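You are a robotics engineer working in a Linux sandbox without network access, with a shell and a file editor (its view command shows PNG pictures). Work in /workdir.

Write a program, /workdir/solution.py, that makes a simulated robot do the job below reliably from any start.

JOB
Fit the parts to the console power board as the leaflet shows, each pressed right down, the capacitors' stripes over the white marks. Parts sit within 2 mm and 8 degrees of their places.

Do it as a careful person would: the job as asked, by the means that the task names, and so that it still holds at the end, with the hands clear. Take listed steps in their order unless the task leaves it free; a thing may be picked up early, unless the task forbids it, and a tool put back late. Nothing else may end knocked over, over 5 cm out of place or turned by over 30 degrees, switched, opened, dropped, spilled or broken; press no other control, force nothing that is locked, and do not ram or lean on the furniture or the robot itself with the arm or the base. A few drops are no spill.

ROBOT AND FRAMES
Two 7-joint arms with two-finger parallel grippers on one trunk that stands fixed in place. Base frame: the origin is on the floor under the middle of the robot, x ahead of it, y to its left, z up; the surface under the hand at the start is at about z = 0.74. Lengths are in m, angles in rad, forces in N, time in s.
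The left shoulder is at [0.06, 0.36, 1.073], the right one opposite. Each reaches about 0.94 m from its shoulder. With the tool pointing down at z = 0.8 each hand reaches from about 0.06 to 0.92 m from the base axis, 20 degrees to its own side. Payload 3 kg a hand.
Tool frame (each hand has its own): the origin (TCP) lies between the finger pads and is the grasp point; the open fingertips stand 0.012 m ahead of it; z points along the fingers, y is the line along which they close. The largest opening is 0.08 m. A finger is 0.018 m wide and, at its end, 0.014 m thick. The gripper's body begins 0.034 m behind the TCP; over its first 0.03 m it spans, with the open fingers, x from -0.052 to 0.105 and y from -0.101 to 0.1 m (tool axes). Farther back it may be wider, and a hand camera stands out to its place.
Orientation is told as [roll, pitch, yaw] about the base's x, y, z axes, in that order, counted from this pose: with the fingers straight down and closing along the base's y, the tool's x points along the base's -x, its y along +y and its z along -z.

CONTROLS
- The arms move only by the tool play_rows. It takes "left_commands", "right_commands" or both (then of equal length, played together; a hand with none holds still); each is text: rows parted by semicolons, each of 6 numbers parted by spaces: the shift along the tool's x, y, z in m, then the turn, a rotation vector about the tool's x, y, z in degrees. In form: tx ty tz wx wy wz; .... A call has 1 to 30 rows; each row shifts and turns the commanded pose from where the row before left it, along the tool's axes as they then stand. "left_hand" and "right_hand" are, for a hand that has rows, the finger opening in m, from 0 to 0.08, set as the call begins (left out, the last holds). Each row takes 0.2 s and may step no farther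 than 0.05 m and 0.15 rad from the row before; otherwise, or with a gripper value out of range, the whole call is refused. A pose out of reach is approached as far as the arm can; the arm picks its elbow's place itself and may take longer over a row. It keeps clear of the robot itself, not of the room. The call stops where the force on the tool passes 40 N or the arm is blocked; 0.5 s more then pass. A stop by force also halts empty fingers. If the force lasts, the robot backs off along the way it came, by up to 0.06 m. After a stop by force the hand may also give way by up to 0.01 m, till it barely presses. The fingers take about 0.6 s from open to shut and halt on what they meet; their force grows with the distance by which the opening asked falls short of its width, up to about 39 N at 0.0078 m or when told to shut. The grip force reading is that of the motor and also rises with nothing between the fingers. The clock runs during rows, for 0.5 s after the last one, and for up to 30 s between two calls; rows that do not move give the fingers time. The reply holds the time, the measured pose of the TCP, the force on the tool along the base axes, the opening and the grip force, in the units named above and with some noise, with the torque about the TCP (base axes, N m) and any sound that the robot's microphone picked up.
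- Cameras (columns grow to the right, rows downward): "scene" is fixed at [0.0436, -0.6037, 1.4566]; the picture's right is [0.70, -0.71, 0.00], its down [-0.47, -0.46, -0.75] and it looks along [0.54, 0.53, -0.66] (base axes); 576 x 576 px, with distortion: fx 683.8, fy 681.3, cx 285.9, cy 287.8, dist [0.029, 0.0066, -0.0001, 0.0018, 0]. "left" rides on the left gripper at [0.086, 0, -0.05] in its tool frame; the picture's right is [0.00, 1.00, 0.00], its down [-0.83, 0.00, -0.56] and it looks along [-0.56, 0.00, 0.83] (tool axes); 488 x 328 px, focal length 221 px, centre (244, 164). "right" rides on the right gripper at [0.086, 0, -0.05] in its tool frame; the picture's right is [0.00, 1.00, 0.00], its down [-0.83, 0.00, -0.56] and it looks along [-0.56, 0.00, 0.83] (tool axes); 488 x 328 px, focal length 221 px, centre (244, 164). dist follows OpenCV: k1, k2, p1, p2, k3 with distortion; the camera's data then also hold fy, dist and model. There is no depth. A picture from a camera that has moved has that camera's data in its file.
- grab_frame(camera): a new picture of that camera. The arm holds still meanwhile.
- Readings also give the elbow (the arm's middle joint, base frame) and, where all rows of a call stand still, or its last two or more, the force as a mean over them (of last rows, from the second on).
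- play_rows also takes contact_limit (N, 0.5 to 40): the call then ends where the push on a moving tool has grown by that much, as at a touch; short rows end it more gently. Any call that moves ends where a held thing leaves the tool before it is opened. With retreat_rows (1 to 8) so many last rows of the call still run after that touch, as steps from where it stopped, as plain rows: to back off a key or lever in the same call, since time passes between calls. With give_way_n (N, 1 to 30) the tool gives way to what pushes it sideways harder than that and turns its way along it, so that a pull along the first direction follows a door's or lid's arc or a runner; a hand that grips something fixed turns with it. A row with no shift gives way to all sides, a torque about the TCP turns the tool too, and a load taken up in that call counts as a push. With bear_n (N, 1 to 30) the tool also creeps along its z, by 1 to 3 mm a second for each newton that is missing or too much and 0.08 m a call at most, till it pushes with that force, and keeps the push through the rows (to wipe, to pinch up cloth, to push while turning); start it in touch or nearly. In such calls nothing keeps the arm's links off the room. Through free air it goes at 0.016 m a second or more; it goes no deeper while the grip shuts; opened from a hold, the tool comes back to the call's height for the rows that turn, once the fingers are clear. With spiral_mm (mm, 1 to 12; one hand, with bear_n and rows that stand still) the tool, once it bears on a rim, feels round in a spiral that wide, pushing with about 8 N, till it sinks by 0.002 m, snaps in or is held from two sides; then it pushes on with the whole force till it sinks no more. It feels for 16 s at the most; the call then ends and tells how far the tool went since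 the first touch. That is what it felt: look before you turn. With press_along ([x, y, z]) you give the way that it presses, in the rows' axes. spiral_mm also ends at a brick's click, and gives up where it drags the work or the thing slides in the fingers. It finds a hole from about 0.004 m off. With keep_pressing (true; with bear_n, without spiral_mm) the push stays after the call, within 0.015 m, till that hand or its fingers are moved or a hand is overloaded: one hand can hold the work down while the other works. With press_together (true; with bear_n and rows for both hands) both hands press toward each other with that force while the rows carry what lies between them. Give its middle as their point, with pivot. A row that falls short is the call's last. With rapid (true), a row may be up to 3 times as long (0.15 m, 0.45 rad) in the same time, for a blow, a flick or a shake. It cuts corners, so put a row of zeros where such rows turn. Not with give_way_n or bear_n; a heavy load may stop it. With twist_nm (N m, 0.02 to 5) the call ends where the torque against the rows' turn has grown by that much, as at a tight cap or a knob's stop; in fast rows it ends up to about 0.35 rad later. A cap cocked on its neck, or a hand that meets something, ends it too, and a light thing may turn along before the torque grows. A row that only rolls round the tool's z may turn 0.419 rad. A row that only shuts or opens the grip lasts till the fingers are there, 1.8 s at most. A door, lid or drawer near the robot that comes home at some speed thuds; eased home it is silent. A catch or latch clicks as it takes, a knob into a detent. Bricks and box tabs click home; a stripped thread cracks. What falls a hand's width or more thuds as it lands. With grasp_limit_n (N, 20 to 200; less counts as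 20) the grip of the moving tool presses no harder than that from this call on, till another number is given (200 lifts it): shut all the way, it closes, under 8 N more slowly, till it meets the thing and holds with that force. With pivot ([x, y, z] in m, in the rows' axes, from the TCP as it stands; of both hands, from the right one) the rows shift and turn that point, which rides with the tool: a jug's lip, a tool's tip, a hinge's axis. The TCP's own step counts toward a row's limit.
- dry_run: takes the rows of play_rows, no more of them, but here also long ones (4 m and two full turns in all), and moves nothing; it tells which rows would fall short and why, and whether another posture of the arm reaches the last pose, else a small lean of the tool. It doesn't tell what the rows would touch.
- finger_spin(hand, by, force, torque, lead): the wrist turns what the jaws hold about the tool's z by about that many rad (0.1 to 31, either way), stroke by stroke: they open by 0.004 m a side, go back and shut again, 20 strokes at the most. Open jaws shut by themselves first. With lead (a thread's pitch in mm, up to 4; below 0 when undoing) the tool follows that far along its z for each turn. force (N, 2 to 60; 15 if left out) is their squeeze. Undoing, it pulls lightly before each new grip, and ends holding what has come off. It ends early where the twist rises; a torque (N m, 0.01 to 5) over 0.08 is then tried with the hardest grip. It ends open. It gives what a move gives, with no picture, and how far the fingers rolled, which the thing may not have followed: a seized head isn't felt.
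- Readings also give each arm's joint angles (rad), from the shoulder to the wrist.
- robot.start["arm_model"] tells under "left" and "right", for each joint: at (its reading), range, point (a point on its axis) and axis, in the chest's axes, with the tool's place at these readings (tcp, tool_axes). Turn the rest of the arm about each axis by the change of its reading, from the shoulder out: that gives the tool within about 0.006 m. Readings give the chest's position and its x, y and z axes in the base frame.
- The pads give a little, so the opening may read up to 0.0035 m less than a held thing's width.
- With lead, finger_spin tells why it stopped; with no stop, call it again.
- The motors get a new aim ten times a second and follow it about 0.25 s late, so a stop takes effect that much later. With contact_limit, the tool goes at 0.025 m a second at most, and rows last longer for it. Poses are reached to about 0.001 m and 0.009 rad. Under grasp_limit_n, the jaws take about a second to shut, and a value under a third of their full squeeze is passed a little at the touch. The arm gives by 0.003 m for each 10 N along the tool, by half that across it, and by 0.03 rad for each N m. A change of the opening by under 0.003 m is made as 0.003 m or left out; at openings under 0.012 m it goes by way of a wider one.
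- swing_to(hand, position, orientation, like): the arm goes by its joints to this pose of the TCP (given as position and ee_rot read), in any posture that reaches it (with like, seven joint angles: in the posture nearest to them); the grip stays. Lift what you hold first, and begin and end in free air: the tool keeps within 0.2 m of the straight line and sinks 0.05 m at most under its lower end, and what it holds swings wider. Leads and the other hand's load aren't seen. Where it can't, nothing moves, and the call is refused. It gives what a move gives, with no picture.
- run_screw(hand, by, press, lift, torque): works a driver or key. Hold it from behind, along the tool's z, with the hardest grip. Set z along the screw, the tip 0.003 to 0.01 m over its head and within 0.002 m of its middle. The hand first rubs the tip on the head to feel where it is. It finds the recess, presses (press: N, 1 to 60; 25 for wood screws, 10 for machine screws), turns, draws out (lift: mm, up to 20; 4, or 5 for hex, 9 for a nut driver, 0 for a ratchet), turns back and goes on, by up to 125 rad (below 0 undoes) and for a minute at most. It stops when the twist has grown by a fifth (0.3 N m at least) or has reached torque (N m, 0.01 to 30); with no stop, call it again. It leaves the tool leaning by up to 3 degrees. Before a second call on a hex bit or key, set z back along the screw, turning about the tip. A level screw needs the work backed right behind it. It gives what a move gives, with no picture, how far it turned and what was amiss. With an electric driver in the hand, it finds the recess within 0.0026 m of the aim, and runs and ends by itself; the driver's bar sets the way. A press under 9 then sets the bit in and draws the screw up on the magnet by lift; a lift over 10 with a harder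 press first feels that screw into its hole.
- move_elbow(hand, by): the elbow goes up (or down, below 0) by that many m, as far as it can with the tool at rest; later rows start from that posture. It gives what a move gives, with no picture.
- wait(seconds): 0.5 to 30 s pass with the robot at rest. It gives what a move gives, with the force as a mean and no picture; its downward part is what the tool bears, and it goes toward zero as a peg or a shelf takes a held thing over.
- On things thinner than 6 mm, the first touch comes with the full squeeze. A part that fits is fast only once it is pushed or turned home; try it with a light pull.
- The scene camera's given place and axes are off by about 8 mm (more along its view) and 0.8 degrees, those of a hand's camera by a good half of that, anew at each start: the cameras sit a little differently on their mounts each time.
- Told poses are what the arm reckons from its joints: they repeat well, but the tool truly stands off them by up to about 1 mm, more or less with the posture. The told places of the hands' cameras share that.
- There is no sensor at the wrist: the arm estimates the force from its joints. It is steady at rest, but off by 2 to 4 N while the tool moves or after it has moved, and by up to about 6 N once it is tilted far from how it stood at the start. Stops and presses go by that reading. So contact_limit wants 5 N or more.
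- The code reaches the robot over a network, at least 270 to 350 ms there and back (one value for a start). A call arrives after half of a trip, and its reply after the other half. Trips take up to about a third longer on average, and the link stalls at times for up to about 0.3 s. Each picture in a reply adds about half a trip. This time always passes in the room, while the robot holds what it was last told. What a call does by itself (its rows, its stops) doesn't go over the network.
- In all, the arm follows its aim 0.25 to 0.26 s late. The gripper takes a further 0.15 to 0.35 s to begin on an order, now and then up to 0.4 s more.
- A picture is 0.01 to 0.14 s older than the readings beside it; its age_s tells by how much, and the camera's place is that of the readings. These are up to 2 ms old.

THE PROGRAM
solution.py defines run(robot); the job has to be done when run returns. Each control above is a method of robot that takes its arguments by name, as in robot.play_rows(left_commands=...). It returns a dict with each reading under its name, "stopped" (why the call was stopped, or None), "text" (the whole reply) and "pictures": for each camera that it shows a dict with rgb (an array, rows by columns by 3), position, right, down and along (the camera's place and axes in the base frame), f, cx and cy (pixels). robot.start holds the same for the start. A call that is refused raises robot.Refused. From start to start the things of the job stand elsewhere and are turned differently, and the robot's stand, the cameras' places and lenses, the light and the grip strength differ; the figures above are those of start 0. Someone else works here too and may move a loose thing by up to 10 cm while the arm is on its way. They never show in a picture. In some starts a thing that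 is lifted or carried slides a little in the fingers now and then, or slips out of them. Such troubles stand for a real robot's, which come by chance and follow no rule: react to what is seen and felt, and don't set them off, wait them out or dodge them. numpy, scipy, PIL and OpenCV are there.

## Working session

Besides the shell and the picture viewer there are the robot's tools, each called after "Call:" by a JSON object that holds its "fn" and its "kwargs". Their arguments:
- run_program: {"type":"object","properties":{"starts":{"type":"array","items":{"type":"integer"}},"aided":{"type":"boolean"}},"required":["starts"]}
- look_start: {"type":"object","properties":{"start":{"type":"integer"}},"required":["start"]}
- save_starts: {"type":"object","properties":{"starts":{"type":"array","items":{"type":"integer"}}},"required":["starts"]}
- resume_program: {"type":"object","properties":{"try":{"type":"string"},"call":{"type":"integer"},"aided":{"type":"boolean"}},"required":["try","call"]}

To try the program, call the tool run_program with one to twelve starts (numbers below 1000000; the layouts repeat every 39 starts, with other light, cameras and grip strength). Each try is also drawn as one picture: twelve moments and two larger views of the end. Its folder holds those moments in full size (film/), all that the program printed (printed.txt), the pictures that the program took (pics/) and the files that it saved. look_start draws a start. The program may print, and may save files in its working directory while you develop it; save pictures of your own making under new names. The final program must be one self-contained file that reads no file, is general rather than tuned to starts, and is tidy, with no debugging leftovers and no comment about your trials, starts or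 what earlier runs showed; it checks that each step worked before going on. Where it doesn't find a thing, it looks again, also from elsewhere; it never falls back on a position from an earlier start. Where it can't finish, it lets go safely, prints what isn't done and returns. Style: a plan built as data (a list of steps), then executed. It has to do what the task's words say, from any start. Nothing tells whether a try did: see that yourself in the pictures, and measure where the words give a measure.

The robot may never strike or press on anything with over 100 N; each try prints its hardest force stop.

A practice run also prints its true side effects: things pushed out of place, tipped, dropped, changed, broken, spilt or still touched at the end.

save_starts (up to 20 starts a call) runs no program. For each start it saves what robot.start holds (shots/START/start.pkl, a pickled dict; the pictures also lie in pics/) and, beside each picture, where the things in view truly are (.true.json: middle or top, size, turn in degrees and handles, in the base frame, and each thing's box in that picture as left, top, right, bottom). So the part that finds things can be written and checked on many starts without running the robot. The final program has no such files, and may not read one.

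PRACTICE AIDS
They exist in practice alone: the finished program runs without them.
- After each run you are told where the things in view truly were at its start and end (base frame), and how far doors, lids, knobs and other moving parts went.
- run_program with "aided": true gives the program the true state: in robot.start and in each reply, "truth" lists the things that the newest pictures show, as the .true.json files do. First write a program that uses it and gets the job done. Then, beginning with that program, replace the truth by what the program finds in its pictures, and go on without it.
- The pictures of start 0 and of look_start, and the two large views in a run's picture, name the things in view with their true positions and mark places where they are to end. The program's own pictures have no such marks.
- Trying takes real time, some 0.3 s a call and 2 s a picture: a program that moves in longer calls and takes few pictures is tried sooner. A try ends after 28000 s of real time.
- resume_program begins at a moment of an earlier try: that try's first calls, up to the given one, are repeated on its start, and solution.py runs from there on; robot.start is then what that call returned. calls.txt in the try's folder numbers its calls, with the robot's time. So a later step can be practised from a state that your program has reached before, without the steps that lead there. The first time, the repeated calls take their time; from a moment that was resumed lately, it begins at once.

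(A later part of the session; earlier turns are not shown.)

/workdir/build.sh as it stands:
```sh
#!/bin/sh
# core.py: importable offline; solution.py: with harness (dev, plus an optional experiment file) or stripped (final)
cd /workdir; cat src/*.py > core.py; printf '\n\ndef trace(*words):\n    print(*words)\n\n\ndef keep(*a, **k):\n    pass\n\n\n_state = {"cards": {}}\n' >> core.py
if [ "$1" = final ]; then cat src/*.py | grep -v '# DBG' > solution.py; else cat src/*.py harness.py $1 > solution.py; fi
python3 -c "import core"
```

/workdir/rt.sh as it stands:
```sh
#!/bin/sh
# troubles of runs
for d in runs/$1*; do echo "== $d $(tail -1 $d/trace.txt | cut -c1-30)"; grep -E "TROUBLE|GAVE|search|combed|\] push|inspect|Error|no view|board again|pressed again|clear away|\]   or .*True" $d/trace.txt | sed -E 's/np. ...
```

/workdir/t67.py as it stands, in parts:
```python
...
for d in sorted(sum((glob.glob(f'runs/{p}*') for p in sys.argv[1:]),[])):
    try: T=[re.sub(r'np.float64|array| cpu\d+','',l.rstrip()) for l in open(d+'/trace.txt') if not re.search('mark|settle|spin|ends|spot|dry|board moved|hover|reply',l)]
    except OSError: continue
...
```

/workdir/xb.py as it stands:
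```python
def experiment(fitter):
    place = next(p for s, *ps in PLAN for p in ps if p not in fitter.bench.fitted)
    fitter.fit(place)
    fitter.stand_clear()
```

```bash
cd /workdir && export OMP_NUM_THREADS=1 OPENBLAS_NUM_THREADS=1 && grep -vE "mark|settle|spin|ends" runs/025_start7/trace.txt | sed -E 's/np.float64//g; s/array//g' | cut -c1-170; python3 mkx.py 023_start68 504 xb.py && ./build.sh xr.py
```

```text
[8 426s cpu3]   review film capacitor [ 794.78 -214.74  744.64] [ 0.    1.   -0.03] 423 0.71 False 999
[8 426s cpu3] fetch C1 inf None None
[8 426s cpu3]   or inf None
[8 426s cpu7]   push would cost 11.1
[8 426s cpu7] push right [ 15.87 -63.03   0.  ] ((75.0), ([ 0.51, -0.14,  0.  ])) 0.0 True
[13 442s cpu7]   close in [-0.78  0.3  -0.14]
[16 446s cpu7]    reply: stopped in row 5 (right hand): the force on the tool changed by as much as was asked; the commanded pose now l []
[16 446s cpu7]   on top [ 0.47  0.56 -1.39] [-1.6  1.2 -0.8]
[17 447s cpu7]   bearing [ 0.57  0.16 -1.49] [-2.7  1.1  2.6]
[19 460s cpu7]   shoved [0.93 0.43 1.5 ] [-0.2  3.6  3.7]
[28 476s cpu13]   review film capacitor [ 810.81 -278.2   745.52] [-0.01  1.   -0.02] 363 0.66 False 999
[28 476s cpu13] fetch C1 1.3 right (([ 0.  , 11.3 ,  6.13]), ([-0.  , -0.98,  0.21]), (0.54), (0.036))
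[31 488s cpu13]   hover [ 0.74 -0.1  -0.08] 0.5 356 0.69
[34 494s cpu13]   close in [ 0.25 -0.03 -0.16]
[35 496s cpu13]   grip 25.3 of 26.0
[36 497s cpu13]   draw out [-0.3 -0.6 -0.1] 0.3 4.5
[37 500s cpu14] meet [  0. -60. 120.]
[45 516s cpu14]   measure [-0.17  0.94  0.07] [-1.18 -1.7  -0.1 ] 208 0.6
[45 516s cpu14] hand over [ 0.  0. 19.] [0. 1. 0.] 1.0
[49 522s cpu14]   close in [ 0.37 -0.17  0.21]
[50 524s cpu14]   grip 10.4 of 11.0
[57 538s cpu15]   slide 0.9 [-2.83 -0.18  1.81] [ 0.08  0.94 -0.01] 0.74
[57 538s cpu15]   board moved [-0.28 -0.02  0.04] 5
[61 544s cpu15]   above [-0.07  0.17  8.86]
[62 549s cpu15]    reply: stopped in row 3 (left hand): it sank and bears again, or is held from two sides; the commanded pose is now th ['the left tool went since the fi
[62 549s cpu15]   pressed [0.03 1.27 0.76] [ 0.9  1.4 -0.3]
[65 554s cpu15]   board moved [ 0.52 -0.23 -0.  ] 5
[65 554s cpu15] FITTED C1
[68 561s cpu15] end
```

Call:
{"fn": "resume_program", "kwargs": {"try": "023_start68", "call": 504}}

```text
start 68: the program ran to its end; ended at 1231 s after 99 calls; force stops 0; side effects: none; picture: runs/026_start68/film.png
truly, at the start (base frame, m): mains connector middle [0.337, 0.109, 0.757], turned -62.0 degrees; disc varistor middle [0.365, 0.23, 0.763], turned -90.0 degrees; film capacitor middle [0.507, -0.284, 0.753], turned -139.0 degrees; copper choke middle [0.438, 0.276, 0.758], turned -122.0 degrees; bridge rectifier middle [0.365, -0.15, 0.763], turned 90.0 degrees; large capacitor middle [0.393, 0.261, 0.759], turned 11.0 degrees; large capacitor middle [0.451, -0.292, 0.759], turned -51.0 degrees; transistor heat sink middle [0.338, -0.035, 0.756], turned 44.0 degrees; transformer middle [0.47, -0.193, 0.766], turned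 13.0 degrees; small capacitor middle [0.514, 0.266, 0.756], turned 90.0 degrees; small capacitor middle [0.562, -0.172, 0.756], turned 10.0 degrees; small capacitor middle [0.349, 0.069, 0.756], turned -59.0 degrees; output connector middle [0.574, -0.246, 0.755], turned -9.0 degrees; leaflet middle [0.68, 0.01, 0.873], turned -90.0 degrees; console power board middle [0.465, 0.01, 0.757], turned -90.0 degrees; green job tray middle [0.425, 0.01, 0.767], turned -90.0 degrees
truly, at the end (base frame, m): mains connector middle [0.432, 0.106, 0.771], turned -90.0 degrees; disc varistor middle [0.47, 0.1, 0.773], turned -90.0 degrees; film capacitor middle [0.506, 0.098, 0.772], turned -90.0 degrees; copper choke middle [0.503, 0.054, 0.775], turned -90.0 degrees; bridge rectifier middle [0.467, 0.054, 0.772], turned -90.0 degrees; large capacitor middle [0.393, 0.261, 0.759], turned 11.0 degrees; large capacitor middle [0.478, -0.263, 0.759], turned -44.0 degrees; transistor heat sink middle [0.338, -0.035, 0.756], turned 44.0 degrees; transformer middle [0.461, -0.016, 0.777], turned -90.0 degrees; small capacitor middle [0.501, -0.058, 0.775], turned -90.0 degrees; small capacitor middle [0.433, -0.058, 0.775], turned -90.0 degrees; small capacitor middle [0.467, -0.058, 0.775], turned -90.0 degrees; output connector middle [0.467, -0.09, 0.769], turned -90.0 degrees; white parts box inner wall middle [0.372, -0.7, 0.741], turned to 0.0 degrees (shut 90.0, open 0.0); white parts box left front ear middle [0.481, -0.748, 0.741], turned to -0.0 degrees (shut 90.0, open 0.0); white parts box wall top middle [0.372, -0.725, 0.741], turned to -0.0 degrees (shut 90.0, open 0.0)
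truly, parts that move: white parts box inner wall turns from 90 (shut) to 0 (open) degrees: 0 at the start, 0 to 0 on the way, 0 at the end; white parts box left front ear turns from 90 (shut) to 0 (open) degrees: -0 at the start, -0 to -0 on the way, -0 at the end; white parts box wall top turns from 90 (shut) to 0 (open) degrees: -0 at the start, -0 to -0 on the way, -0 at the end
```

```bash
cd /workdir && grep -vE "mark|settle|spin|ends" runs/026_start68/trace.txt | sed -E 's/np.float64//g; s/array//g' | cut -c1-170
```

```text
[9 988s cpu10]   review small capacitor [ 594.23 -213.49  748.46] [ 0.25  0.97 -0.06] 105 0.24 False 15
[9 988s cpu10] fetch C6 inf None None
[9 988s cpu11]   or inf None
[9 988s cpu20]   push would cost 10.9
[9 988s cpu20] push right [ 43.46 -24.73   0.  ] ((58.37164114394385), ([ 0.36,  0.09, -0.  ])) 0.08 False
[14 1012s cpu20]   close in [ 0.05 -0.42  0.02]
[15 1016s cpu20]   shoved [ 0.49 -0.53  1.26] [-0.8  0.6  1.4]
[28 1044s cpu24]   spot [ 614.17 -222.76  755.95] 2 small capacitor [ 617.13 -223.85  747.23] 149 0.33 False
[28 1044s cpu24] TROUBLE the part is not where it was
[34 1060s cpu29]   review small capacitor [ 617.4  -223.32  746.72] [0.23 0.97 0.01] 154 0.33 False 6
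[34 1060s cpu30] fetch C6 inf None None
[34 1060s cpu31]   or 8.2 (True, ((75.0), ([ 0.51, -0.14,  0.  ])), (0.034), (0.044000000000000004))
[34 1060s cpu53]   push would cost 8.4
[37 1089s cpu53]   hover [ 0.31  1.75 -0.02] 0.3 92 0.22
[40 1094s cpu53]   close in [-0.07 -0.07  0.01]
[41 1096s cpu53]   grip 31.4 of 34.0
[42 1097s cpu53]   draw out [ 0.8 -1.  -0.9] -0.0 4.5
[43 1100s cpu63] set down 0.1 [ -29.   -100.      9.86] ((-45.0), ([ 0., -0.,  0.]))
[59 1144s cpu69]   review small capacitor [321.33  40.06 755.82] [-0.27  0.96 -0.05] 116 0.28 False 140
[59 1144s cpu70] fetch C6 0.8 left (([-1.6 ,  5.78,  1.5 ]), ([ 0.27, -0.96, -0.  ]), (0.69), (0.03))
[62 1152s cpu70]   hover [ 0.07 -0.12 -0.03] 0.8 89 0.22
[64 1156s cpu70]   close in [-0.32  0.01 -0.5 ]
[65 1158s cpu70]   grip 14.8 of 16.0
[66 1160s cpu70]   draw out [0.1 0.3 1.2] -0.1 5.2
[67 1162s cpu71] meet [-185.   40.  100.]
[75 1174s cpu73]   measure [-6.41 -5.47  0.14] [ 1.87 -0.36 -0.63] 148 0.39
[75 1174s cpu73] hand over [ 0.  0. 28.] [-0.97 -0.26  0.  ] 0.64
[80 1182s cpu73]   close in [-0.41  0.3   0.25]
[81 1185s cpu73]   grip 14.8 of 16.0
[89 1204s cpu74]   slide 0.5 [-1.61 -0.08  0.97] [-0.08  1.37  4.47] 0.37
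[89 1204s cpu74]   board moved [ 0.12  0.29 -0.03] 3
[92 1208s cpu74]   above [ 0.11 -0.24  8.18]
[93 1219s cpu74]    reply: stopped in row 3 (right hand): it sank and bears again, or is held from two sides; the commanded pose is now t ['the right tool went since the 
[93 1219s cpu74]   pressed [ 0.21  0.06 -2.72] [0.4 2.3 0. ]
[96 1223s cpu74]   board moved [ 0.07 -0.34  0.03] 2
[96 1223s cpu74] FITTED C6
[99 1230s cpu74] end
```

```bash
cd /workdir && ./build.sh && rm -rf /tmp/src_026 && cp -r src /tmp/src_026 && df -h /workdir | tail -1 && du -sh runs
```

```text
/dev/vda        252G  6.9G   75G   9% /
4.2G	runs
```

Call:
{"fn": "run_program", "kwargs": {"starts": [124,98,107,72,39,40,41,42,82,44,86,48], "aided": true}}

```text
start 124: the program ran to its end; ended at 1469 s after 728 calls; force stops 0; side effects: none; picture: runs/027_start124/film.png
truly, at the start (base frame, m): mains connector middle [0.554, 0.012, 0.757], turned 7.0 degrees; disc varistor middle [0.565, 0.23, 0.763], turned -90.0 degrees; film capacitor middle [0.788, -0.221, 0.75], turned -165.0 degrees; copper choke middle [0.484, 0.252, 0.758], turned 63.0 degrees; bridge rectifier middle [0.565, -0.15, 0.763], turned 90.0 degrees; large capacitor middle [0.644, 0.181, 0.772], turned 22.0 degrees; large capacitor middle [0.692, -0.268, 0.759], turned 129.0 degrees; transistor heat sink middle [0.469, -0.11, 0.755], turned -111.0 degrees; transformer middle [0.507, 0.099, 0.765], turned 41.0 degrees; small capacitor middle [0.748, 0.29, 0.756], turned 136.0 degrees; small capacitor middle [0.755, -0.177, 0.756], turned -45.0 degrees; small capacitor middle [0.523, 0.158, 0.756], turned -64.0 degrees; output connector middle [0.537, -0.239, 0.755], turned -93.0 degrees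; console power board middle [0.665, 0.01, 0.757], turned -90.0 degrees; green job tray middle [0.625, 0.01, 0.767], turned -90.0 degrees; leaflet middle [0.88, 0.01, 0.873], turned -90.0 degrees
truly, at the end (base frame, m): mains connector middle [0.632, 0.106, 0.771], turned -90.0 degrees; disc varistor middle [0.67, 0.099, 0.772], turned -90.0 degrees; film capacitor middle [0.706, 0.097, 0.772], turned -90.0 degrees; copper choke middle [0.704, 0.054, 0.775], turned -90.0 degrees; bridge rectifier middle [0.668, 0.053, 0.772], turned -90.0 degrees; large capacitor middle [0.632, 0.064, 0.781], turned -90.0 degrees; large capacitor middle [0.632, 0.026, 0.781], turned -90.0 degrees; transistor heat sink middle [0.71, -0.002, 0.779], turned -90.0 degrees; transformer middle [0.661, -0.016, 0.776], turned -90.0 degrees; small capacitor middle [0.633, -0.058, 0.775], turned -90.0 degrees; small capacitor middle [0.701, -0.058, 0.775], turned -90.0 degrees; small capacitor middle [0.668, -0.058, 0.775], turned -90.0 degrees; output connector middle [0.667, -0.09, 0.77], turned -90.0 degrees; white parts box inner wall middle [0.572, -0.699, 0.741], turned to 0.0 degrees (shut 90.0, open 0.0); white parts box wall top middle [0.572, -0.725, 0.741], turned to -0.0 degrees (shut 90.0, open 0.0); white parts box right front ear middle [0.463, -0.748, 0.741], turned to -0.0 degrees (shut 90.0, open 0.0)
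truly, parts that move: white parts box inner wall turns from 90 (shut) to 0 (open) degrees: 0 at the start, 0 to 0 on the way, 0 at the end; white parts box wall top turns from 90 (shut) to 0 (open) degrees: -0 at the start, -0 to -0 on the way, -0 at the end; white parts box right front ear turns from 90 (shut) to 0 (open) degrees: -0 at the start, -0 to -0 on the way, -0 at the end

start 98: the program ran to its end; ended at 1568 s after 759 calls; force stops 0; side effects: none; picture: runs/027_start98/film.png
truly, at the start (base frame, m): mains connector middle [0.547, 0.213, 0.757], turned -41.0 degrees; disc varistor middle [0.515, 0.18, 0.763], turned -90.0 degrees; film capacitor middle [0.69, -0.239, 0.753], turned 95.0 degrees; copper choke middle [0.701, 0.127, 0.758], turned 151.0 degrees; bridge rectifier middle [0.515, -0.2, 0.763], turned 90.0 degrees; large capacitor middle [0.577, 0.267, 0.759], turned -163.0 degrees; large capacitor middle [0.547, -0.242, 0.759], turned -169.0 degrees; transistor heat sink middle [0.64, 0.286, 0.756], turned -157.0 degrees; transformer middle [0.575, -0.358, 0.765], turned -112.0 degrees; small capacitor middle [0.653, 0.212, 0.756], turned -103.0 degrees; small capacitor middle [0.69, -0.183, 0.756], turned -179.0 degrees; small capacitor middle [0.445, 0.119, 0.756], turned -141.0 degrees; output connector middle [0.465, -0.113, 0.755], turned -129.0 degrees; console power board middle [0.615, -0.04, 0.757], turned -90.0 degrees; green job tray middle [0.575, -0.04, 0.767], turned -90.0 degrees; leaflet middle [0.83, -0.04, 0.873], turned -90.0 degrees
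truly, at the end (base frame, m): mains connector middle [0.582, 0.056, 0.77], turned -90.0 degrees; disc varistor middle [0.62, 0.05, 0.773], turned -90.0 degrees; film capacitor middle [0.656, 0.048, 0.772], turned -90.0 degrees; copper choke middle [0.654, 0.005, 0.775], turned -90.0 degrees; bridge rectifier middle [0.618, 0.005, 0.772], turned -90.0 degrees; large capacitor middle [0.581, 0.015, 0.781], turned -90.0 degrees; large capacitor middle [0.582, -0.023, 0.781], turned -90.0 degrees; transistor heat sink middle [0.661, -0.051, 0.779], turned -90.0 degrees; transformer middle [0.612, -0.065, 0.777], turned -90.0 degrees; small capacitor middle [0.652, -0.107, 0.775], turned -90.0 degrees; small capacitor middle [0.584, -0.108, 0.775], turned -90.0 degrees; small capacitor middle [0.618, -0.107, 0.775], turned -90.0 degrees; output connector middle [0.618, -0.139, 0.769], turned -90.0 degrees; white parts box inner wall middle [0.522, -0.75, 0.741], turned to 0.0 degrees (shut 90.0, open 0.0); white parts box wall top middle [0.522, -0.775, 0.741], turned to -0.0 degrees (shut 90.0, open 0.0); white parts box front wall middle [0.522, -0.801, 0.741], turned to -0.0 degrees (shut 90.0, open 0.0)
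truly, parts that move: white parts box inner wall turns from 90 (shut) to 0 (open) degrees: 0 at the start, 0 to 0 on the way, 0 at the end; white parts box wall top turns from 90 (shut) to 0 (open) degrees: -0 at the start, -0 to -0 on the way, -0 at the end; white parts box front wall turns from 90 (shut) to 0 (open) degrees: -0 at the start, -0 to -0 on the way, -0 at the end

start 107: the program ran to its end; ended at 1459 s after 703 calls; force stops 0; side effects: none; picture: runs/027_start107/film.png
truly, at the start (base frame, m): mains connector middle [0.337, 0.109, 0.757], turned -62.0 degrees; disc varistor middle [0.365, 0.23, 0.763], turned -90.0 degrees; film capacitor middle [0.507, -0.284, 0.753], turned -139.0 degrees; copper choke middle [0.438, 0.276, 0.758], turned -122.0 degrees; bridge rectifier middle [0.365, -0.15, 0.763], turned 90.0 degrees; large capacitor middle [0.393, 0.261, 0.759], turned 11.0 degrees; large capacitor middle [0.451, -0.292, 0.759], turned -51.0 degrees; transistor heat sink middle [0.338, -0.035, 0.756], turned 44.0 degrees; transformer middle [0.47, -0.193, 0.766], turned 13.0 degrees; small capacitor middle [0.514, 0.266, 0.756], turned 90.0 degrees; small capacitor middle [0.562, -0.172, 0.756], turned 10.0 degrees; small capacitor middle [0.349, 0.069, 0.756], turned -59.0 degrees; output connector middle [0.574, -0.246, 0.755], turned -9.0 degrees; leaflet middle [0.68, 0.01, 0.873], turned -90.0 degrees; console power board middle [0.465, 0.01, 0.757], turned -90.0 degrees; green job tray middle [0.425, 0.01, 0.767], turned -90.0 degrees
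truly, at the end (base frame, m): mains connector middle [0.431, 0.107, 0.77], turned -90.0 degrees; disc varistor middle [0.469, 0.101, 0.773], turned -90.0 degrees; film capacitor middle [0.505, 0.099, 0.772], turned -90.0 degrees; copper choke middle [0.502, 0.055, 0.775], turned -90.0 degrees; bridge rectifier middle [0.466, 0.055, 0.772], turned -90.0 degrees; large capacitor middle [0.43, 0.027, 0.781], turned -90.0 degrees; large capacitor middle [0.43, 0.065, 0.781], turned -90.0 degrees; transistor heat sink middle [0.508, -0.001, 0.779], turned -90.0 degrees; transformer middle [0.46, -0.015, 0.777], turned -90.0 degrees; small capacitor middle [0.5, -0.057, 0.775], turned -90.0 degrees; small capacitor middle [0.432, -0.057, 0.775], turned -90.0 degrees; small capacitor middle [0.465, -0.057, 0.776], turned -90.0 degrees; output connector middle [0.465, -0.089, 0.77], turned -90.0 degrees; white parts box inner wall middle [0.372, -0.7, 0.741], turned to 0.0 degrees (shut 90.0, open 0.0); white parts box left front ear middle [0.481, -0.748, 0.741], turned to -0.0 degrees (shut 90.0, open 0.0); white parts box wall top middle [0.372, -0.725, 0.741], turned to -0.0 degrees (shut 90.0, open 0.0)
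truly, parts that move: white parts box inner wall turns from 90 (shut) to 0 (open) degrees: 0 at the start, 0 to 0 on the way, 0 at the end; white parts box left front ear turns from 90 (shut) to 0 (open) degrees: -0 at the start, -0 to -0 on the way, -0 at the end; white parts box wall top turns from 90 (shut) to 0 (open) degrees: -0 at the start, -0 to -0 on the way, -0 at the end

start 72: the program ran to its end; ended at 1929 s after 998 calls; force stops 1, the hardest at 40 N; side effects: none; picture: runs/027_start72/film.png
truly, at the start (base frame, m): mains connector middle [0.352, 0.118, 0.757], turned 132.0 degrees; disc varistor middle [0.415, 0.23, 0.763], turned -90.0 degrees; film capacitor middle [0.535, -0.278, 0.753], turned 3.0 degrees; copper choke middle [0.385, -0.065, 0.758], turned 131.0 degrees; bridge rectifier middle [0.415, -0.15, 0.763], turned 90.0 degrees; large capacitor middle [0.499, 0.195, 0.759], turned -105.0 degrees; large capacitor middle [0.465, -0.186, 0.76], turned -97.0 degrees; transistor heat sink middle [0.328, 0.232, 0.756], turned -145.0 degrees; transformer middle [0.628, -0.272, 0.762], turned 36.0 degrees; small capacitor middle [0.579, 0.245, 0.756], turned 1.0 degrees; small capacitor middle [0.555, -0.15, 0.766], turned -90.0 degrees; small capacitor middle [0.38, 0.184, 0.756], turned 14.0 degrees; output connector middle [0.454, -0.305, 0.755], turned -72.0 degrees; leaflet middle [0.732, -0.006, 0.873], turned -89.0 degrees; console power board middle [0.515, 0.01, 0.757], turned -90.0 degrees; green job tray middle [0.475, 0.01, 0.767], turned -90.0 degrees
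truly, at the end (base frame, m): mains connector middle [0.39, -0.074, 0.786], turned -39.0 degrees; disc varistor middle [0.418, -0.048, 0.782], turned -39.0 degrees; film capacitor middle [0.442, -0.022, 0.777], turned -39.0 degrees; copper choke middle [0.476, -0.05, 0.781], turned -39.0 degrees; bridge rectifier middle [0.452, -0.079, 0.783], turned -39.0 degrees; large capacitor middle [0.499, 0.194, 0.759], turned -104.0 degrees; large capacitor middle [0.462, -0.184, 0.759], turned -84.0 degrees; transistor heat sink middle [0.328, 0.232, 0.756], turned -145.0 degrees; transformer middle [0.503, -0.126, 0.79], turned -38.0 degrees; small capacitor middle [0.579, 0.245, 0.756], turned 1.0 degrees; small capacitor middle [0.541, -0.147, 0.788], turned -39.0 degrees; small capacitor middle [0.493, 0.095, 0.756], turned 180.0 degrees; output connector middle [0.565, -0.169, 0.783], turned -39.0 degrees; white parts box inner wall middle [0.422, -0.7, 0.741], turned to 0.0 degrees (shut 90.0, open 0.0); white parts box wall top middle [0.422, -0.725, 0.741], turned to -0.0 degrees (shut 90.0, open 0.0); white parts box left front ear middle [0.531, -0.748, 0.741], turned to -0.0 degrees (shut 90.0, open 0.0)
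truly, parts that move: white parts box inner wall turns from 90 (shut) to 0 (open) degrees: 0 at the start, 0 to 0 on the way, 0 at the end; white parts box wall top turns from 90 (shut) to 0 (open) degrees: -0 at the start, -0 to -0 on the way, -0 at the end; white parts box front wall turns from 90 (shut) to 0 (open) degrees: -0 at the start, -0 to -0 on the way, -0 at the end; white parts box left front ear turns from 90 (shut) to 0 (open) degrees: -0 at the start, -0 to -0 on the way, -0 at the end
Stopped, as the small capacitor did not go into C4. Not fitted: C4, C6, Q1, C2, C3.

start 39: the program ran to its end; ended at 1488 s after 736 calls; force stops 0; side effects: none; picture: runs/027_start39/film.png
truly, at the start (base frame, m): mains connector middle [0.357, 0.137, 0.751], turned 155.0 degrees; disc varistor middle [0.465, 0.13, 0.763], turned -90.0 degrees; film capacitor middle [0.605, -0.31, 0.763], turned 0.0 degrees; copper choke middle [0.456, -0.165, 0.758], turned 140.0 degrees; bridge rectifier middle [0.465, -0.25, 0.763], turned 90.0 degrees; large capacitor middle [0.486, 0.325, 0.751], turned -43.0 degrees; large capacitor middle [0.509, -0.299, 0.759], turned 2.0 degrees; transistor heat sink middle [0.39, -0.058, 0.756], turned -94.0 degrees; transformer middle [0.508, -0.404, 0.765], turned -136.0 degrees; small capacitor middle [0.725, 0.157, 0.748], turned 175.0 degrees; small capacitor middle [0.654, -0.251, 0.756], turned -84.0 degrees; small capacitor middle [0.49, 0.05, 0.756], turned 175.0 degrees; output connector middle [0.414, -0.286, 0.755], turned -73.0 degrees; console power board middle [0.565, -0.09, 0.757], turned -90.0 degrees; leaflet middle [0.78, -0.09, 0.873], turned -90.0 degrees; green job tray middle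 [0.525, -0.09, 0.767], turned -90.0 degrees
truly, at the end (base frame, m): mains connector middle [0.532, 0.006, 0.771], turned -90.0 degrees; disc varistor middle [0.57, 0.0, 0.772], turned -90.0 degrees; film capacitor middle [0.606, -0.002, 0.772], turned 90.0 degrees; copper choke middle [0.603, -0.046, 0.775], turned -90.0 degrees; bridge rectifier middle [0.567, -0.046, 0.772], turned -90.0 degrees; large capacitor middle [0.531, -0.036, 0.781], turned -90.0 degrees; large capacitor middle [0.532, -0.074, 0.781], turned -90.0 degrees; transistor heat sink middle [0.61, -0.102, 0.779], turned -90.0 degrees; transformer middle [0.561, -0.116, 0.777], turned -90.0 degrees; small capacitor middle [0.533, -0.158, 0.775], turned -90.0 degrees; small capacitor middle [0.567, -0.158, 0.775], turned -90.0 degrees; small capacitor middle [0.601, -0.158, 0.775], turned -90.0 degrees; output connector middle [0.567, -0.19, 0.769], turned -90.0 degrees; white parts box inner wall middle [0.472, -0.8, 0.741], turned to 0.0 degrees (shut 90.0, open 0.0); console power board middle [0.565, -0.09, 0.757], turned -90.0 degrees
truly, parts that move: white parts box inner wall turns from 90 (shut) to 0 (open) degrees: 0 at the start, 0 to 0 on the way, 0 at the end; door lever turns from 0 (shut) to 40 (open) degrees: -0 at the start, -0 to -0 on the way, -0 at the end

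start 40: the program ran to its end; ended at 1293 s after 631 calls; force stops 0; side effects: power sink is still touched; picture: runs/027_start40/film.png
truly, at the start (base frame, m): mains connector middle [0.356, 0.172, 0.751], turned 176.0 degrees; disc varistor middle [0.465, 0.23, 0.763], turned -90.0 degrees; film capacitor middle [0.656, -0.219, 0.753], turned 146.0 degrees; copper choke middle [0.432, 0.057, 0.758], turned 20.0 degrees; bridge rectifier middle [0.465, -0.15, 0.763], turned 90.0 degrees; large capacitor middle [0.494, 0.165, 0.759], turned -5.0 degrees; large capacitor middle [0.567, -0.292, 0.759], turned -56.0 degrees; transistor heat sink middle [0.393, 0.224, 0.756], turned 156.0 degrees; transformer middle [0.396, -0.173, 0.765], turned -141.0 degrees; small capacitor middle [0.604, 0.202, 0.756], turned -87.0 degrees; small capacitor middle [0.605, -0.18, 0.756], turned 15.0 degrees; small capacitor middle [0.461, 0.123, 0.756], turned 53.0 degrees; output connector middle [0.457, -0.298, 0.755], turned -161.0 degrees; leaflet middle [0.78, 0.01, 0.873], turned -90.0 degrees; console power board middle [0.565, 0.01, 0.757], turned -90.0 degrees; green job tray middle [0.525, 0.01, 0.767], turned -90.0 degrees
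truly, at the end (base frame, m): mains connector middle [0.531, 0.106, 0.77], turned -90.0 degrees; disc varistor middle [0.569, 0.1, 0.772], turned -90.0 degrees; film capacitor middle [0.605, 0.098, 0.772], turned -90.0 degrees; copper choke middle [0.603, 0.054, 0.775], turned -90.0 degrees; bridge rectifier middle [0.567, 0.054, 0.772], turned -90.0 degrees; large capacitor middle [0.495, 0.165, 0.759], turned -5.0 degrees; large capacitor middle [0.567, -0.293, 0.759], turned -57.0 degrees; transistor heat sink middle [0.505, 0.45, 0.989], turned 91.0 degrees; transformer middle [0.561, -0.016, 0.777], turned -90.0 degrees; small capacitor middle [0.532, -0.058, 0.775], turned -90.0 degrees; small capacitor middle [0.601, -0.058, 0.775], turned -90.0 degrees; small capacitor middle [0.567, -0.058, 0.775], turned -90.0 degrees; output connector middle [0.567, -0.09, 0.77], turned -90.0 degrees; white parts box inner wall middle [0.472, -0.699, 0.741], turned to 0.0 degrees (shut 90.0, open 0.0); white parts box wall top middle [0.472, -0.725, 0.741], turned to -0.0 degrees (shut 90.0, open 0.0); white parts box front wall middle [0.472, -0.751, 0.741], turned to -0.0 degrees (shut 90.0, open 0.0)
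truly, parts that move: white parts box inner wall turns from 90 (shut) to 0 (open) degrees: 0 at the start, 0 to 0 on the way, 0 at the end; white parts box wall top turns from 90 (shut) to 0 (open) degrees: -0 at the start, -0 to -0 on the way, -0 at the end; white parts box front wall turns from 90 (shut) to 0 (open) degrees: -0 at the start, -0 to -0 on the way, -0 at the end
Stopped, as the transistor heat sink did not go into Q1. Not fitted: Q1, C2, C3.

start 41: the program ran to its end; ended at 1944 s after 923 calls; force stops 0; side effects: none; picture: runs/027_start41/film.png
truly, at the start (base frame, m): mains connector middle [0.408, -0.075, 0.757], turned 119.0 degrees; disc varistor middle [0.465, 0.13, 0.763], turned -90.0 degrees; film capacitor middle [0.605, -0.31, 0.763], turned 0.0 degrees; copper choke middle [0.55, 0.261, 0.75], turned -86.0 degrees; bridge rectifier middle [0.465, -0.25, 0.763], turned 90.0 degrees; large capacitor middle [0.492, 0.218, 0.759], turned 21.0 degrees; large capacitor middle [0.443, -0.325, 0.759], turned 15.0 degrees; transistor heat sink middle [0.414, 0.135, 0.756], turned 66.0 degrees; transformer middle [0.416, -0.179, 0.765], turned 109.0 degrees; small capacitor middle [0.625, 0.151, 0.756], turned 52.0 degrees; small capacitor middle [0.642, -0.268, 0.756], turned -14.0 degrees; small capacitor middle [0.354, 0.104, 0.748], turned 177.0 degrees; output connector middle [0.423, -0.235, 0.755], turned 100.0 degrees; leaflet middle [0.78, -0.09, 0.873], turned -90.0 degrees; console power board middle [0.565, -0.09, 0.757], turned -90.0 degrees; green job tray middle [0.525, -0.09, 0.767], turned -90.0 degrees
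truly, at the end (base frame, m): mains connector middle [0.532, 0.005, 0.771], turned -90.0 degrees; disc varistor middle [0.57, -0.001, 0.773], turned -90.0 degrees; film capacitor middle [0.606, -0.003, 0.772], turned 90.0 degrees; copper choke middle [0.604, -0.047, 0.775], turned -90.0 degrees; bridge rectifier middle [0.568, -0.047, 0.772], turned -90.0 degrees; large capacitor middle [0.531, -0.037, 0.781], turned -90.0 degrees; large capacitor middle [0.531, -0.075, 0.781], turned -90.0 degrees; transistor heat sink middle [0.61, -0.103, 0.779], turned -90.0 degrees; transformer middle [0.562, -0.117, 0.777], turned -90.0 degrees; small capacitor middle [0.602, -0.159, 0.775], turned -90.0 degrees; small capacitor middle [0.567, -0.159, 0.775], turned -90.0 degrees; small capacitor middle [0.534, -0.159, 0.775], turned -90.0 degrees; output connector middle [0.568, -0.191, 0.77], turned -90.0 degrees; white parts box inner wall middle [0.472, -0.8, 0.741], turned to 0.0 degrees (shut 90.0, open 0.0); console power board middle [0.566, -0.091, 0.757], turned -90.0 degrees
truly, parts that move: white parts box inner wall turns from 90 (shut) to 0 (open) degrees: 0 at the start, 0 to 0 on the way, 0 at the end

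start 42: the program ran to its end; ended at 1500 s after 725 calls; force stops 0; side effects: none; picture: runs/027_start42/film.png
truly, at the start (base frame, m): mains connector middle [0.508, 0.228, 0.757], turned 56.0 degrees; disc varistor middle [0.415, 0.13, 0.763], turned -90.0 degrees; film capacitor middle [0.622, -0.342, 0.753], turned 162.0 degrees; copper choke middle [0.443, 0.073, 0.758], turned -172.0 degrees; bridge rectifier middle [0.415, -0.25, 0.763], turned 90.0 degrees; large capacitor middle [0.449, 0.119, 0.759], turned -2.0 degrees; large capacitor middle [0.475, -0.387, 0.759], turned -70.0 degrees; transistor heat sink middle [0.374, 0.186, 0.756], turned -126.0 degrees; transformer middle [0.363, -0.177, 0.765], turned 107.0 degrees; small capacitor middle [0.584, 0.123, 0.756], turned -12.0 degrees; small capacitor middle [0.58, -0.294, 0.756], turned 27.0 degrees; small capacitor middle [0.417, 0.019, 0.756], turned -100.0 degrees; output connector middle [0.529, -0.365, 0.755], turned 108.0 degrees; leaflet middle [0.73, -0.09, 0.873], turned -90.0 degrees; console power board middle [0.515, -0.09, 0.757], turned -90.0 degrees; green job tray middle [0.475, -0.09, 0.767], turned -90.0 degrees
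truly, at the end (base frame, m): mains connector middle [0.481, 0.006, 0.771], turned -90.0 degrees; disc varistor middle [0.519, 0.0, 0.772], turned -90.0 degrees; film capacitor middle [0.555, -0.001, 0.772], turned -90.0 degrees; copper choke middle [0.553, -0.046, 0.775], turned -90.0 degrees; bridge rectifier middle [0.517, -0.046, 0.772], turned -90.0 degrees; large capacitor middle [0.482, -0.074, 0.781], turned -90.0 degrees; large capacitor middle [0.481, -0.036, 0.781], turned -90.0 degrees; transistor heat sink middle [0.56, -0.102, 0.779], turned -90.0 degrees; transformer middle [0.511, -0.116, 0.777], turned -90.0 degrees; small capacitor middle [0.551, -0.158, 0.775], turned -90.0 degrees; small capacitor middle [0.483, -0.158, 0.775], turned -90.0 degrees; small capacitor middle [0.518, -0.158, 0.775], turned -90.0 degrees; output connector middle [0.517, -0.19, 0.77], turned -90.0 degrees; door lever middle [0.872, 0.612, 1.021], turned to -0.0 degrees (shut 0.0, open 40.0); console power board middle [0.515, -0.09, 0.757], turned -90.0 degrees; white parts box inner wall middle [0.422, -0.8, 0.741], turned to 0.0 degrees (shut 90.0, open 0.0)
truly, parts that move: door lever turns from 0 (shut) to 40 (open) degrees: -0 at the start, -0 to -0 on the way, -0 at the end; white parts box inner wall turns from 90 (shut) to 0 (open) degrees: 0 at the start, 0 to 0 on the way, 0 at the end

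start 82: the program ran to its end; ended at 1454 s after 714 calls; force stops 0; side effects: none; picture: runs/027_start82/film.png
truly, at the start (base frame, m): mains connector middle [0.375, 0.189, 0.757], turned 109.0 degrees; disc varistor middle [0.365, 0.13, 0.763], turned -90.0 degrees; film capacitor middle [0.538, -0.295, 0.753], turned 161.0 degrees; copper choke middle [0.302, 0.122, 0.758], turned -66.0 degrees; bridge rectifier middle [0.365, -0.25, 0.763], turned 90.0 degrees; large capacitor middle [0.445, 0.176, 0.759], turned 77.0 degrees; large capacitor middle [0.408, -0.326, 0.759], turned -177.0 degrees; transistor heat sink middle [0.346, -0.011, 0.756], turned -169.0 degrees; transformer middle [0.473, -0.392, 0.765], turned -163.0 degrees; small capacitor middle [0.537, 0.219, 0.756], turned -76.0 degrees; small capacitor middle [0.482, -0.241, 0.756], turned 8.0 degrees; small capacitor middle [0.325, 0.06, 0.756], turned -1.0 degrees; output connector middle [0.351, -0.057, 0.755], turned 131.0 degrees; leaflet middle [0.683, -0.037, 0.873], turned -90.0 degrees; console power board middle [0.465, -0.09, 0.757], turned -90.0 degrees; green job tray middle [0.425, -0.09, 0.767], turned -90.0 degrees
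truly, at the end (base frame, m): mains connector middle [0.432, 0.006, 0.771], turned -90.0 degrees; disc varistor middle [0.47, 0.0, 0.773], turned -90.0 degrees; film capacitor middle [0.506, -0.003, 0.772], turned -90.0 degrees; copper choke middle [0.504, -0.046, 0.775], turned -90.0 degrees; bridge rectifier middle [0.468, -0.046, 0.772], turned -90.0 degrees; large capacitor middle [0.431, -0.036, 0.781], turned -90.0 degrees; large capacitor middle [0.432, -0.074, 0.781], turned -90.0 degrees; transistor heat sink middle [0.51, -0.102, 0.779], turned -90.0 degrees; transformer middle [0.461, -0.116, 0.777], turned -90.0 degrees; small capacitor middle [0.467, -0.158, 0.775], turned -90.0 degrees; small capacitor middle [0.433, -0.158, 0.775], turned -90.0 degrees; small capacitor middle [0.501, -0.158, 0.775], turned -90.0 degrees; output connector middle [0.467, -0.19, 0.77], turned -90.0 degrees; door lever middle [0.822, 0.612, 1.021], turned to -0.0 degrees (shut 0.0, open 40.0); console power board middle [0.466, -0.09, 0.757], turned -90.0 degrees
truly, parts that move: door lever turns from 0 (shut) to 40 (open) degrees: -0 at the start, -0 to -0 on the way, -0 at the end

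start 44: the program ran to its end; ended at 1555 s after 742 calls; force stops 0; side effects: none; picture: runs/027_start44/film.png
truly, at the start (base frame, m): mains connector middle [0.276, 0.241, 0.757], turned 163.0 degrees; disc varistor middle [0.365, 0.23, 0.763], turned -90.0 degrees; film capacitor middle [0.543, -0.227, 0.753], turned 88.0 degrees; copper choke middle [0.537, 0.298, 0.758], turned -98.0 degrees; bridge rectifier middle [0.365, -0.15, 0.763], turned 90.0 degrees; large capacitor middle [0.426, 0.297, 0.759], turned -91.0 degrees; large capacitor middle [0.386, -0.307, 0.759], turned 131.0 degrees; transistor heat sink middle [0.314, 0.164, 0.756], turned 102.0 degrees; transformer middle [0.326, -0.174, 0.765], turned 166.0 degrees; small capacitor middle [0.556, 0.212, 0.756], turned -61.0 degrees; small capacitor middle [0.512, -0.181, 0.756], turned -151.0 degrees; small capacitor middle [0.325, 0.118, 0.756], turned -95.0 degrees; output connector middle [0.523, -0.297, 0.755], turned -80.0 degrees; leaflet middle [0.682, 0.019, 0.873], turned -89.0 degrees; console power board middle [0.465, 0.01, 0.757], turned -90.0 degrees; green job tray middle [0.425, 0.01, 0.767], turned -90.0 degrees
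truly, at the end (base frame, m): mains connector middle [0.425, 0.105, 0.771], turned -89.0 degrees; disc varistor middle [0.463, 0.1, 0.772], turned -89.0 degrees; film capacitor middle [0.499, 0.099, 0.772], turned -89.0 degrees; copper choke middle [0.498, 0.055, 0.775], turned -89.0 degrees; bridge rectifier middle [0.462, 0.054, 0.772], turned -89.0 degrees; large capacitor middle [0.425, 0.064, 0.781], turned -89.0 degrees; large capacitor middle [0.426, 0.026, 0.781], turned -89.0 degrees; transistor heat sink middle [0.504, -0.001, 0.779], turned -89.0 degrees; transformer middle [0.457, -0.016, 0.777], turned -89.0 degrees; small capacitor middle [0.463, -0.058, 0.775], turned -89.0 degrees; small capacitor middle [0.43, -0.058, 0.775], turned -89.0 degrees; small capacitor middle [0.497, -0.057, 0.776], turned -89.0 degrees; output connector middle [0.464, -0.09, 0.77], turned -89.0 degrees; white parts box inner wall middle [0.372, -0.7, 0.741], turned to 0.0 degrees (shut 90.0, open 0.0); white parts box left front ear middle [0.481, -0.748, 0.741], turned to -0.0 degrees (shut 90.0, open 0.0); white parts box wall top middle [0.372, -0.725, 0.741], turned to -0.0 degrees (shut 90.0, open 0.0)
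truly, parts that move: door lever turns from 0 (shut) to 40 (open) degrees: -0 at the start, -0 to -0 on the way, -0 at the end; white parts box inner wall turns from 90 (shut) to 0 (open) degrees: 0 at the start, 0 to 0 on the way, 0 at the end; white parts box left front ear turns from 90 (shut) to 0 (open) degrees: -0 at the start, -0 to -0 on the way, -0 at the end; white parts box wall top turns from 90 (shut) to 0 (open) degrees: -0 at the start, -0 to -0 on the way, -0 at the end

start 86: the program ran to its end; ended at 1481 s after 734 calls; force stops 0; side effects: none; picture: runs/027_start86/film.png
truly, at the start (base frame, m): mains connector middle [0.445, 0.318, 0.749], turned -80.0 degrees; disc varistor middle [0.365, 0.18, 0.763], turned -90.0 degrees; film capacitor middle [0.516, -0.326, 0.753], turned -106.0 degrees; copper choke middle [0.355, -0.076, 0.758], turned 65.0 degrees; bridge rectifier middle [0.365, -0.2, 0.763], turned 90.0 degrees; large capacitor middle [0.464, 0.154, 0.759], turned 142.0 degrees; large capacitor middle [0.442, -0.294, 0.759], turned -79.0 degrees; transistor heat sink middle [0.409, 0.274, 0.756], turned -8.0 degrees; transformer middle [0.331, -0.32, 0.765], turned -14.0 degrees; small capacitor middle [0.536, 0.208, 0.756], turned -99.0 degrees; small capacitor middle [0.53, -0.194, 0.756], turned -153.0 degrees; small capacitor middle [0.316, 0.069, 0.756], turned -81.0 degrees; output connector middle [0.54, -0.241, 0.755], turned -173.0 degrees; leaflet middle [0.68, -0.04, 0.873], turned -90.0 degrees; console power board middle [0.465, -0.04, 0.757], turned -90.0 degrees; green job tray middle [0.425, -0.04, 0.767], turned -90.0 degrees
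truly, at the end (base frame, m): mains connector middle [0.431, 0.056, 0.771], turned -90.0 degrees; disc varistor middle [0.469, 0.05, 0.772], turned -90.0 degrees; film capacitor middle [0.505, 0.048, 0.772], turned 90.0 degrees; copper choke middle [0.503, 0.004, 0.775], turned -90.0 degrees; bridge rectifier middle [0.467, 0.004, 0.772], turned -90.0 degrees; large capacitor middle [0.432, -0.024, 0.781], turned -90.0 degrees; large capacitor middle [0.431, 0.014, 0.781], turned -90.0 degrees; transistor heat sink middle [0.51, -0.052, 0.779], turned -90.0 degrees; transformer middle [0.462, -0.067, 0.777], turned -90.0 degrees; small capacitor middle [0.501, -0.108, 0.775], turned -90.0 degrees; small capacitor middle [0.434, -0.108, 0.775], turned -90.0 degrees; small capacitor middle [0.467, -0.108, 0.775], turned -90.0 degrees; output connector middle [0.468, -0.14, 0.77], turned -90.0 degrees; white parts box inner wall middle [0.372, -0.75, 0.741], turned to 0.0 degrees (shut 90.0, open 0.0); white parts box left front ear middle [0.481, -0.799, 0.741], turned to -0.0 degrees (shut 90.0, open 0.0); white parts box wall top middle [0.372, -0.775, 0.741], turned to -0.0 degrees (shut 90.0, open 0.0)
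truly, parts that move: white parts box inner wall turns from 90 (shut) to 0 (open) degrees: 0 at the start, 0 to 0 on the way, 0 at the end; white parts box left front ear turns from 90 (shut) to 0 (open) degrees: -0 at the start, -0 to -0 on the way, -0 at the end; white parts box wall top turns from 90 (shut) to 0 (open) degrees: -0 at the start, -0 to -0 on the way, -0 at the end

start 48: the program ran to its end; ended at 1484 s after 718 calls; force stops 0; side effects: none; picture: runs/027_start48/film.png
truly, at the start (base frame, m): mains connector middle [0.536, 0.362, 0.749], turned -177.0 degrees; disc varistor middle [0.365, 0.23, 0.763], turned -90.0 degrees; film capacitor middle [0.535, -0.223, 0.756], turned 25.0 degrees; copper choke middle [0.328, 0.247, 0.758], turned -127.0 degrees; bridge rectifier middle [0.365, -0.15, 0.763], turned 90.0 degrees; large capacitor middle [0.402, 0.227, 0.759], turned -29.0 degrees; large capacitor middle [0.435, -0.21, 0.771], turned 0.0 degrees; transistor heat sink middle [0.295, 0.032, 0.756], turned 159.0 degrees; transformer middle [0.341, -0.057, 0.765], turned -109.0 degrees; small capacitor middle [0.497, 0.33, 0.756], turned 159.0 degrees; small capacitor middle [0.551, -0.151, 0.756], turned 82.0 degrees; small capacitor middle [0.38, 0.198, 0.756], turned -105.0 degrees; output connector middle [0.282, 0.104, 0.755], turned 84.0 degrees; console power board middle [0.465, 0.01, 0.757], turned -90.0 degrees; green job tray middle [0.425, 0.01, 0.767], turned -90.0 degrees; leaflet middle [0.684, 0.02, 0.873], turned -90.0 degrees
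truly, at the end (base frame, m): mains connector middle [0.43, 0.106, 0.77], turned -90.0 degrees; disc varistor middle [0.468, 0.1, 0.772], turned -90.0 degrees; film capacitor middle [0.504, 0.099, 0.772], turned -90.0 degrees; copper choke middle [0.502, 0.054, 0.775], turned -90.0 degrees; bridge rectifier middle [0.466, 0.054, 0.772], turned -90.0 degrees; large capacitor middle [0.43, 0.026, 0.781], turned -90.0 degrees; large capacitor middle [0.431, 0.064, 0.781], turned -90.0 degrees; transistor heat sink middle [0.509, -0.002, 0.779], turned -90.0 degrees; transformer middle [0.461, -0.016, 0.777], turned -90.0 degrees; small capacitor middle [0.467, -0.058, 0.776], turned -90.0 degrees; small capacitor middle [0.501, -0.058, 0.775], turned -90.0 degrees; small capacitor middle [0.433, -0.058, 0.775], turned -90.0 degrees; output connector middle [0.467, -0.09, 0.77], turned -90.0 degrees; white parts box inner wall middle [0.372, -0.7, 0.741], turned to 0.0 degrees (shut 90.0, open 0.0); white parts box left front ear middle [0.481, -0.748, 0.741], turned to -0.0 degrees (shut 90.0, open 0.0); white parts box wall top middle [0.372, -0.725, 0.741], turned to -0.0 degrees (shut 90.0, open 0.0)
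truly, parts that move: white parts box inner wall turns from 90 (shut) to 0 (open) degrees: 0 at the start, 0 to 0 on the way, 0 at the end; white parts box left front ear turns from 90 (shut) to 0 (open) degrees: -0 at the start, -0 to -0 on the way, -0 at the end; white parts box front wall turns from 90 (shut) to 0 (open) degrees: -0 at the start, -0 to -0 on the way, -0 at the end; white parts box wall top turns from 90 (shut) to 0 (open) degrees: -0 at the start, -0 to -0 on the way, -0 at the end
```

```bash
cd /workdir && ./rt.sh 027 110 16
```

```text
== runs/027_start107 [703 1459s cpu241] end
[483] or 6.6 (True, ((15), ([ 0.07, -0.25, 0. ])), (0), (0))
== runs/027_start124 [728 1468s cpu254] end
[205] or 10.2 (True, ((-86), ([ 0.52, 0.22, -0. ])), (0.03), (0.04))
[205] push right [19.41 4.81 0. ] ((13), ([ 0.06, -0.25, 0. ])) 0.0 False
[221] push right [ 16.2 -62.95 0. ] ((29), ([ 0.26, -0.45, 0. ])) 0.08 True
[650] inspect [185. 40. 120.] 4
== runs/027_start39 [736 1488s cpu248] end
[501] push left [ 5.37 94.85 0. ] ((-97), ([-0.49, 0.3 , 0. ])) 0.08 False
== runs/027_start40 [631 1293s cpu206] end
[379] TROUBLE the part slipped out of the left hand
[379] search round small capacitor [565.08 215.74 747.46]
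[518] push left [20. -0.16 0. ] ((89), ([ 0., -0., 0.])) 0.0 False
[616] TROUBLE the fingers did not meet the part
[626] TROUBLE the part sits otherwise in the fingers than was planned
[626] TROUBLE there is no free place to lay the part
[631] GAVE UP the transistor heat sink did not go into Q1
== runs/027_start41 [923 1944s cpu364] end
[321] TROUBLE the part slipped out of the right hand
[321] search round transformer [ 416.28 -178.61 748.24]
[366] or 5.9 (True, ((-15), ([ 0., 0., -0.])), (0), (0))
[366] push right [-16.26 -62.93 0. ] ((-14), ([ 0., -0., 0.])) 0.0 False
[473] search table small capacitor
[611] TROUBLE the part slipped out of the right hand
[611] search round transistor heat sink [486.78 -91.41 748.24]
[626] or 9.0 (True, ((2e-15), ([ 0., -0., 0.])), (0), (0))
[626] push right [ -7.83 -94.68 0. ] ((-4), ([ 0., -0., 0.])) 0.0 False
[683] TROUBLE the right arm was stopped: stopped in row 9 (right hand): the held thing left the tool; the comm
[685] TROUBLE the part slipped out of the right hand
[685] search round transistor heat sink [ 462.78 -112.21 748.24]
[861] TROUBLE the part slipped out of the left hand
[861] search round large capacitor [461.62 -2.69 748.24]
== runs/027_start42 [725 1500s cpu305] end
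[433] or 7.5 (True, ((-14), ([-0.07, -0.25, 0. ])), (0), (0))
[433] push left [-10.89 -16.78 0. ] ((-122), ([ 0., -0., 0.])) 0.08 False
[520] or 6.3 (True, ((5e-15), ([-0., 0., 0.])), (0), (0))
[520] push right [ 0.25 -50. 0. ] ((0), ([ 0., -0., 0.])) 0.0 False
== runs/027_start44 [742 1555s cpu217] end
[222] TROUBLE the part has slid in the fingers
[222] inspect [ 0. -60. 120.] 4
[427] pressed again [-0.08 2. 3.39] [-5.2 -3.9 29. ]
[428] TROUBLE the right arm fell short of its goal
[428] inspect [185. 40. 120.] 5
[713] pressed again [ 1.58 -3.25 -1.24] [-5.2 9.2 31.6]
[715] TROUBLE the left arm fell short of its goal
[715] inspect [185. 40. 120.] 4
== runs/027_start48 [718 1484s cpu280] end
[472] push left [-34.55 5.58 0. ] ((-99), ([ 0.04, 0.26, -0. ])) 0.0 False
[492] or 6.8 (True, ((75.0), ([-0., 0., 0.])), (0), (0))
[492] push left [-19.75 3.18 0. ] ((-9), ([ 0.04, 0.26, -0. ])) 0.08 False
== runs/027_start72 [998 1928s cpu267] end
[401] TROUBLE the part has slid in the fingers
[401] inspect [ -0. -60. 120.] 4
[502] pressed again [ 7.18 -0.46 -2.14] [-3.1 -1.7 29.2]
[503] TROUBLE the right arm fell short of its goal
[504] inspect [185. 40. 120.] 5
[506] TROUBLE the right arm fell short of its goal
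[506] inspect [185. 40. 120.] 5
[525] board again [-22.7 30. 0. 0. 0. 0. ]
[527] TROUBLE the right arm fell short of its goal
[548] TROUBLE the part is not where it was
[602] board again [ 97.88 23.32 0. 0. 0. -385.72]
[609] TROUBLE the pins did not find their holes
[609] inspect [185. 40. 120.] 4
[628] board again [ 2.79 -17.71 0. 0. 0. 376.99]
[635] TROUBLE the pins did not find their holes
[635] inspect [185. 40. 120.] 4
== runs/027_start82 [714 1454s cpu233] end
[454] TROUBLE the part has slid in the fingers
[454] inspect [-185. 40. 120.] 4
[607] TROUBLE the fingers met something on their way
== runs/027_start86 [734 1480s cpu282] end
[99] TROUBLE the part is not where it was
[521] or 7.5 (True, ((30), ([-0., 0., 0.])), (0), (0))
== runs/027_start98 [759 1568s cpu298] end
[286] or 9.6 (True, ((-30), ([-0., -0., 0.])), (0), (0))
[366] TROUBLE the part slipped out of the right hand
[366] search round transformer [ 575.2 -358.81 748.09]
[482] push left [19.48 -4.55 0. ] ((-13), ([ 0., -0., 0.])) 0.0 False
[548] or 6.7 (True, ((-2e-15), ([-0., -0., 0.])), (0), (0))
[548] push right [ 1.96 -94.98 0. ] ((1), ([ 0., -0., 0.])) 0.0 False
```

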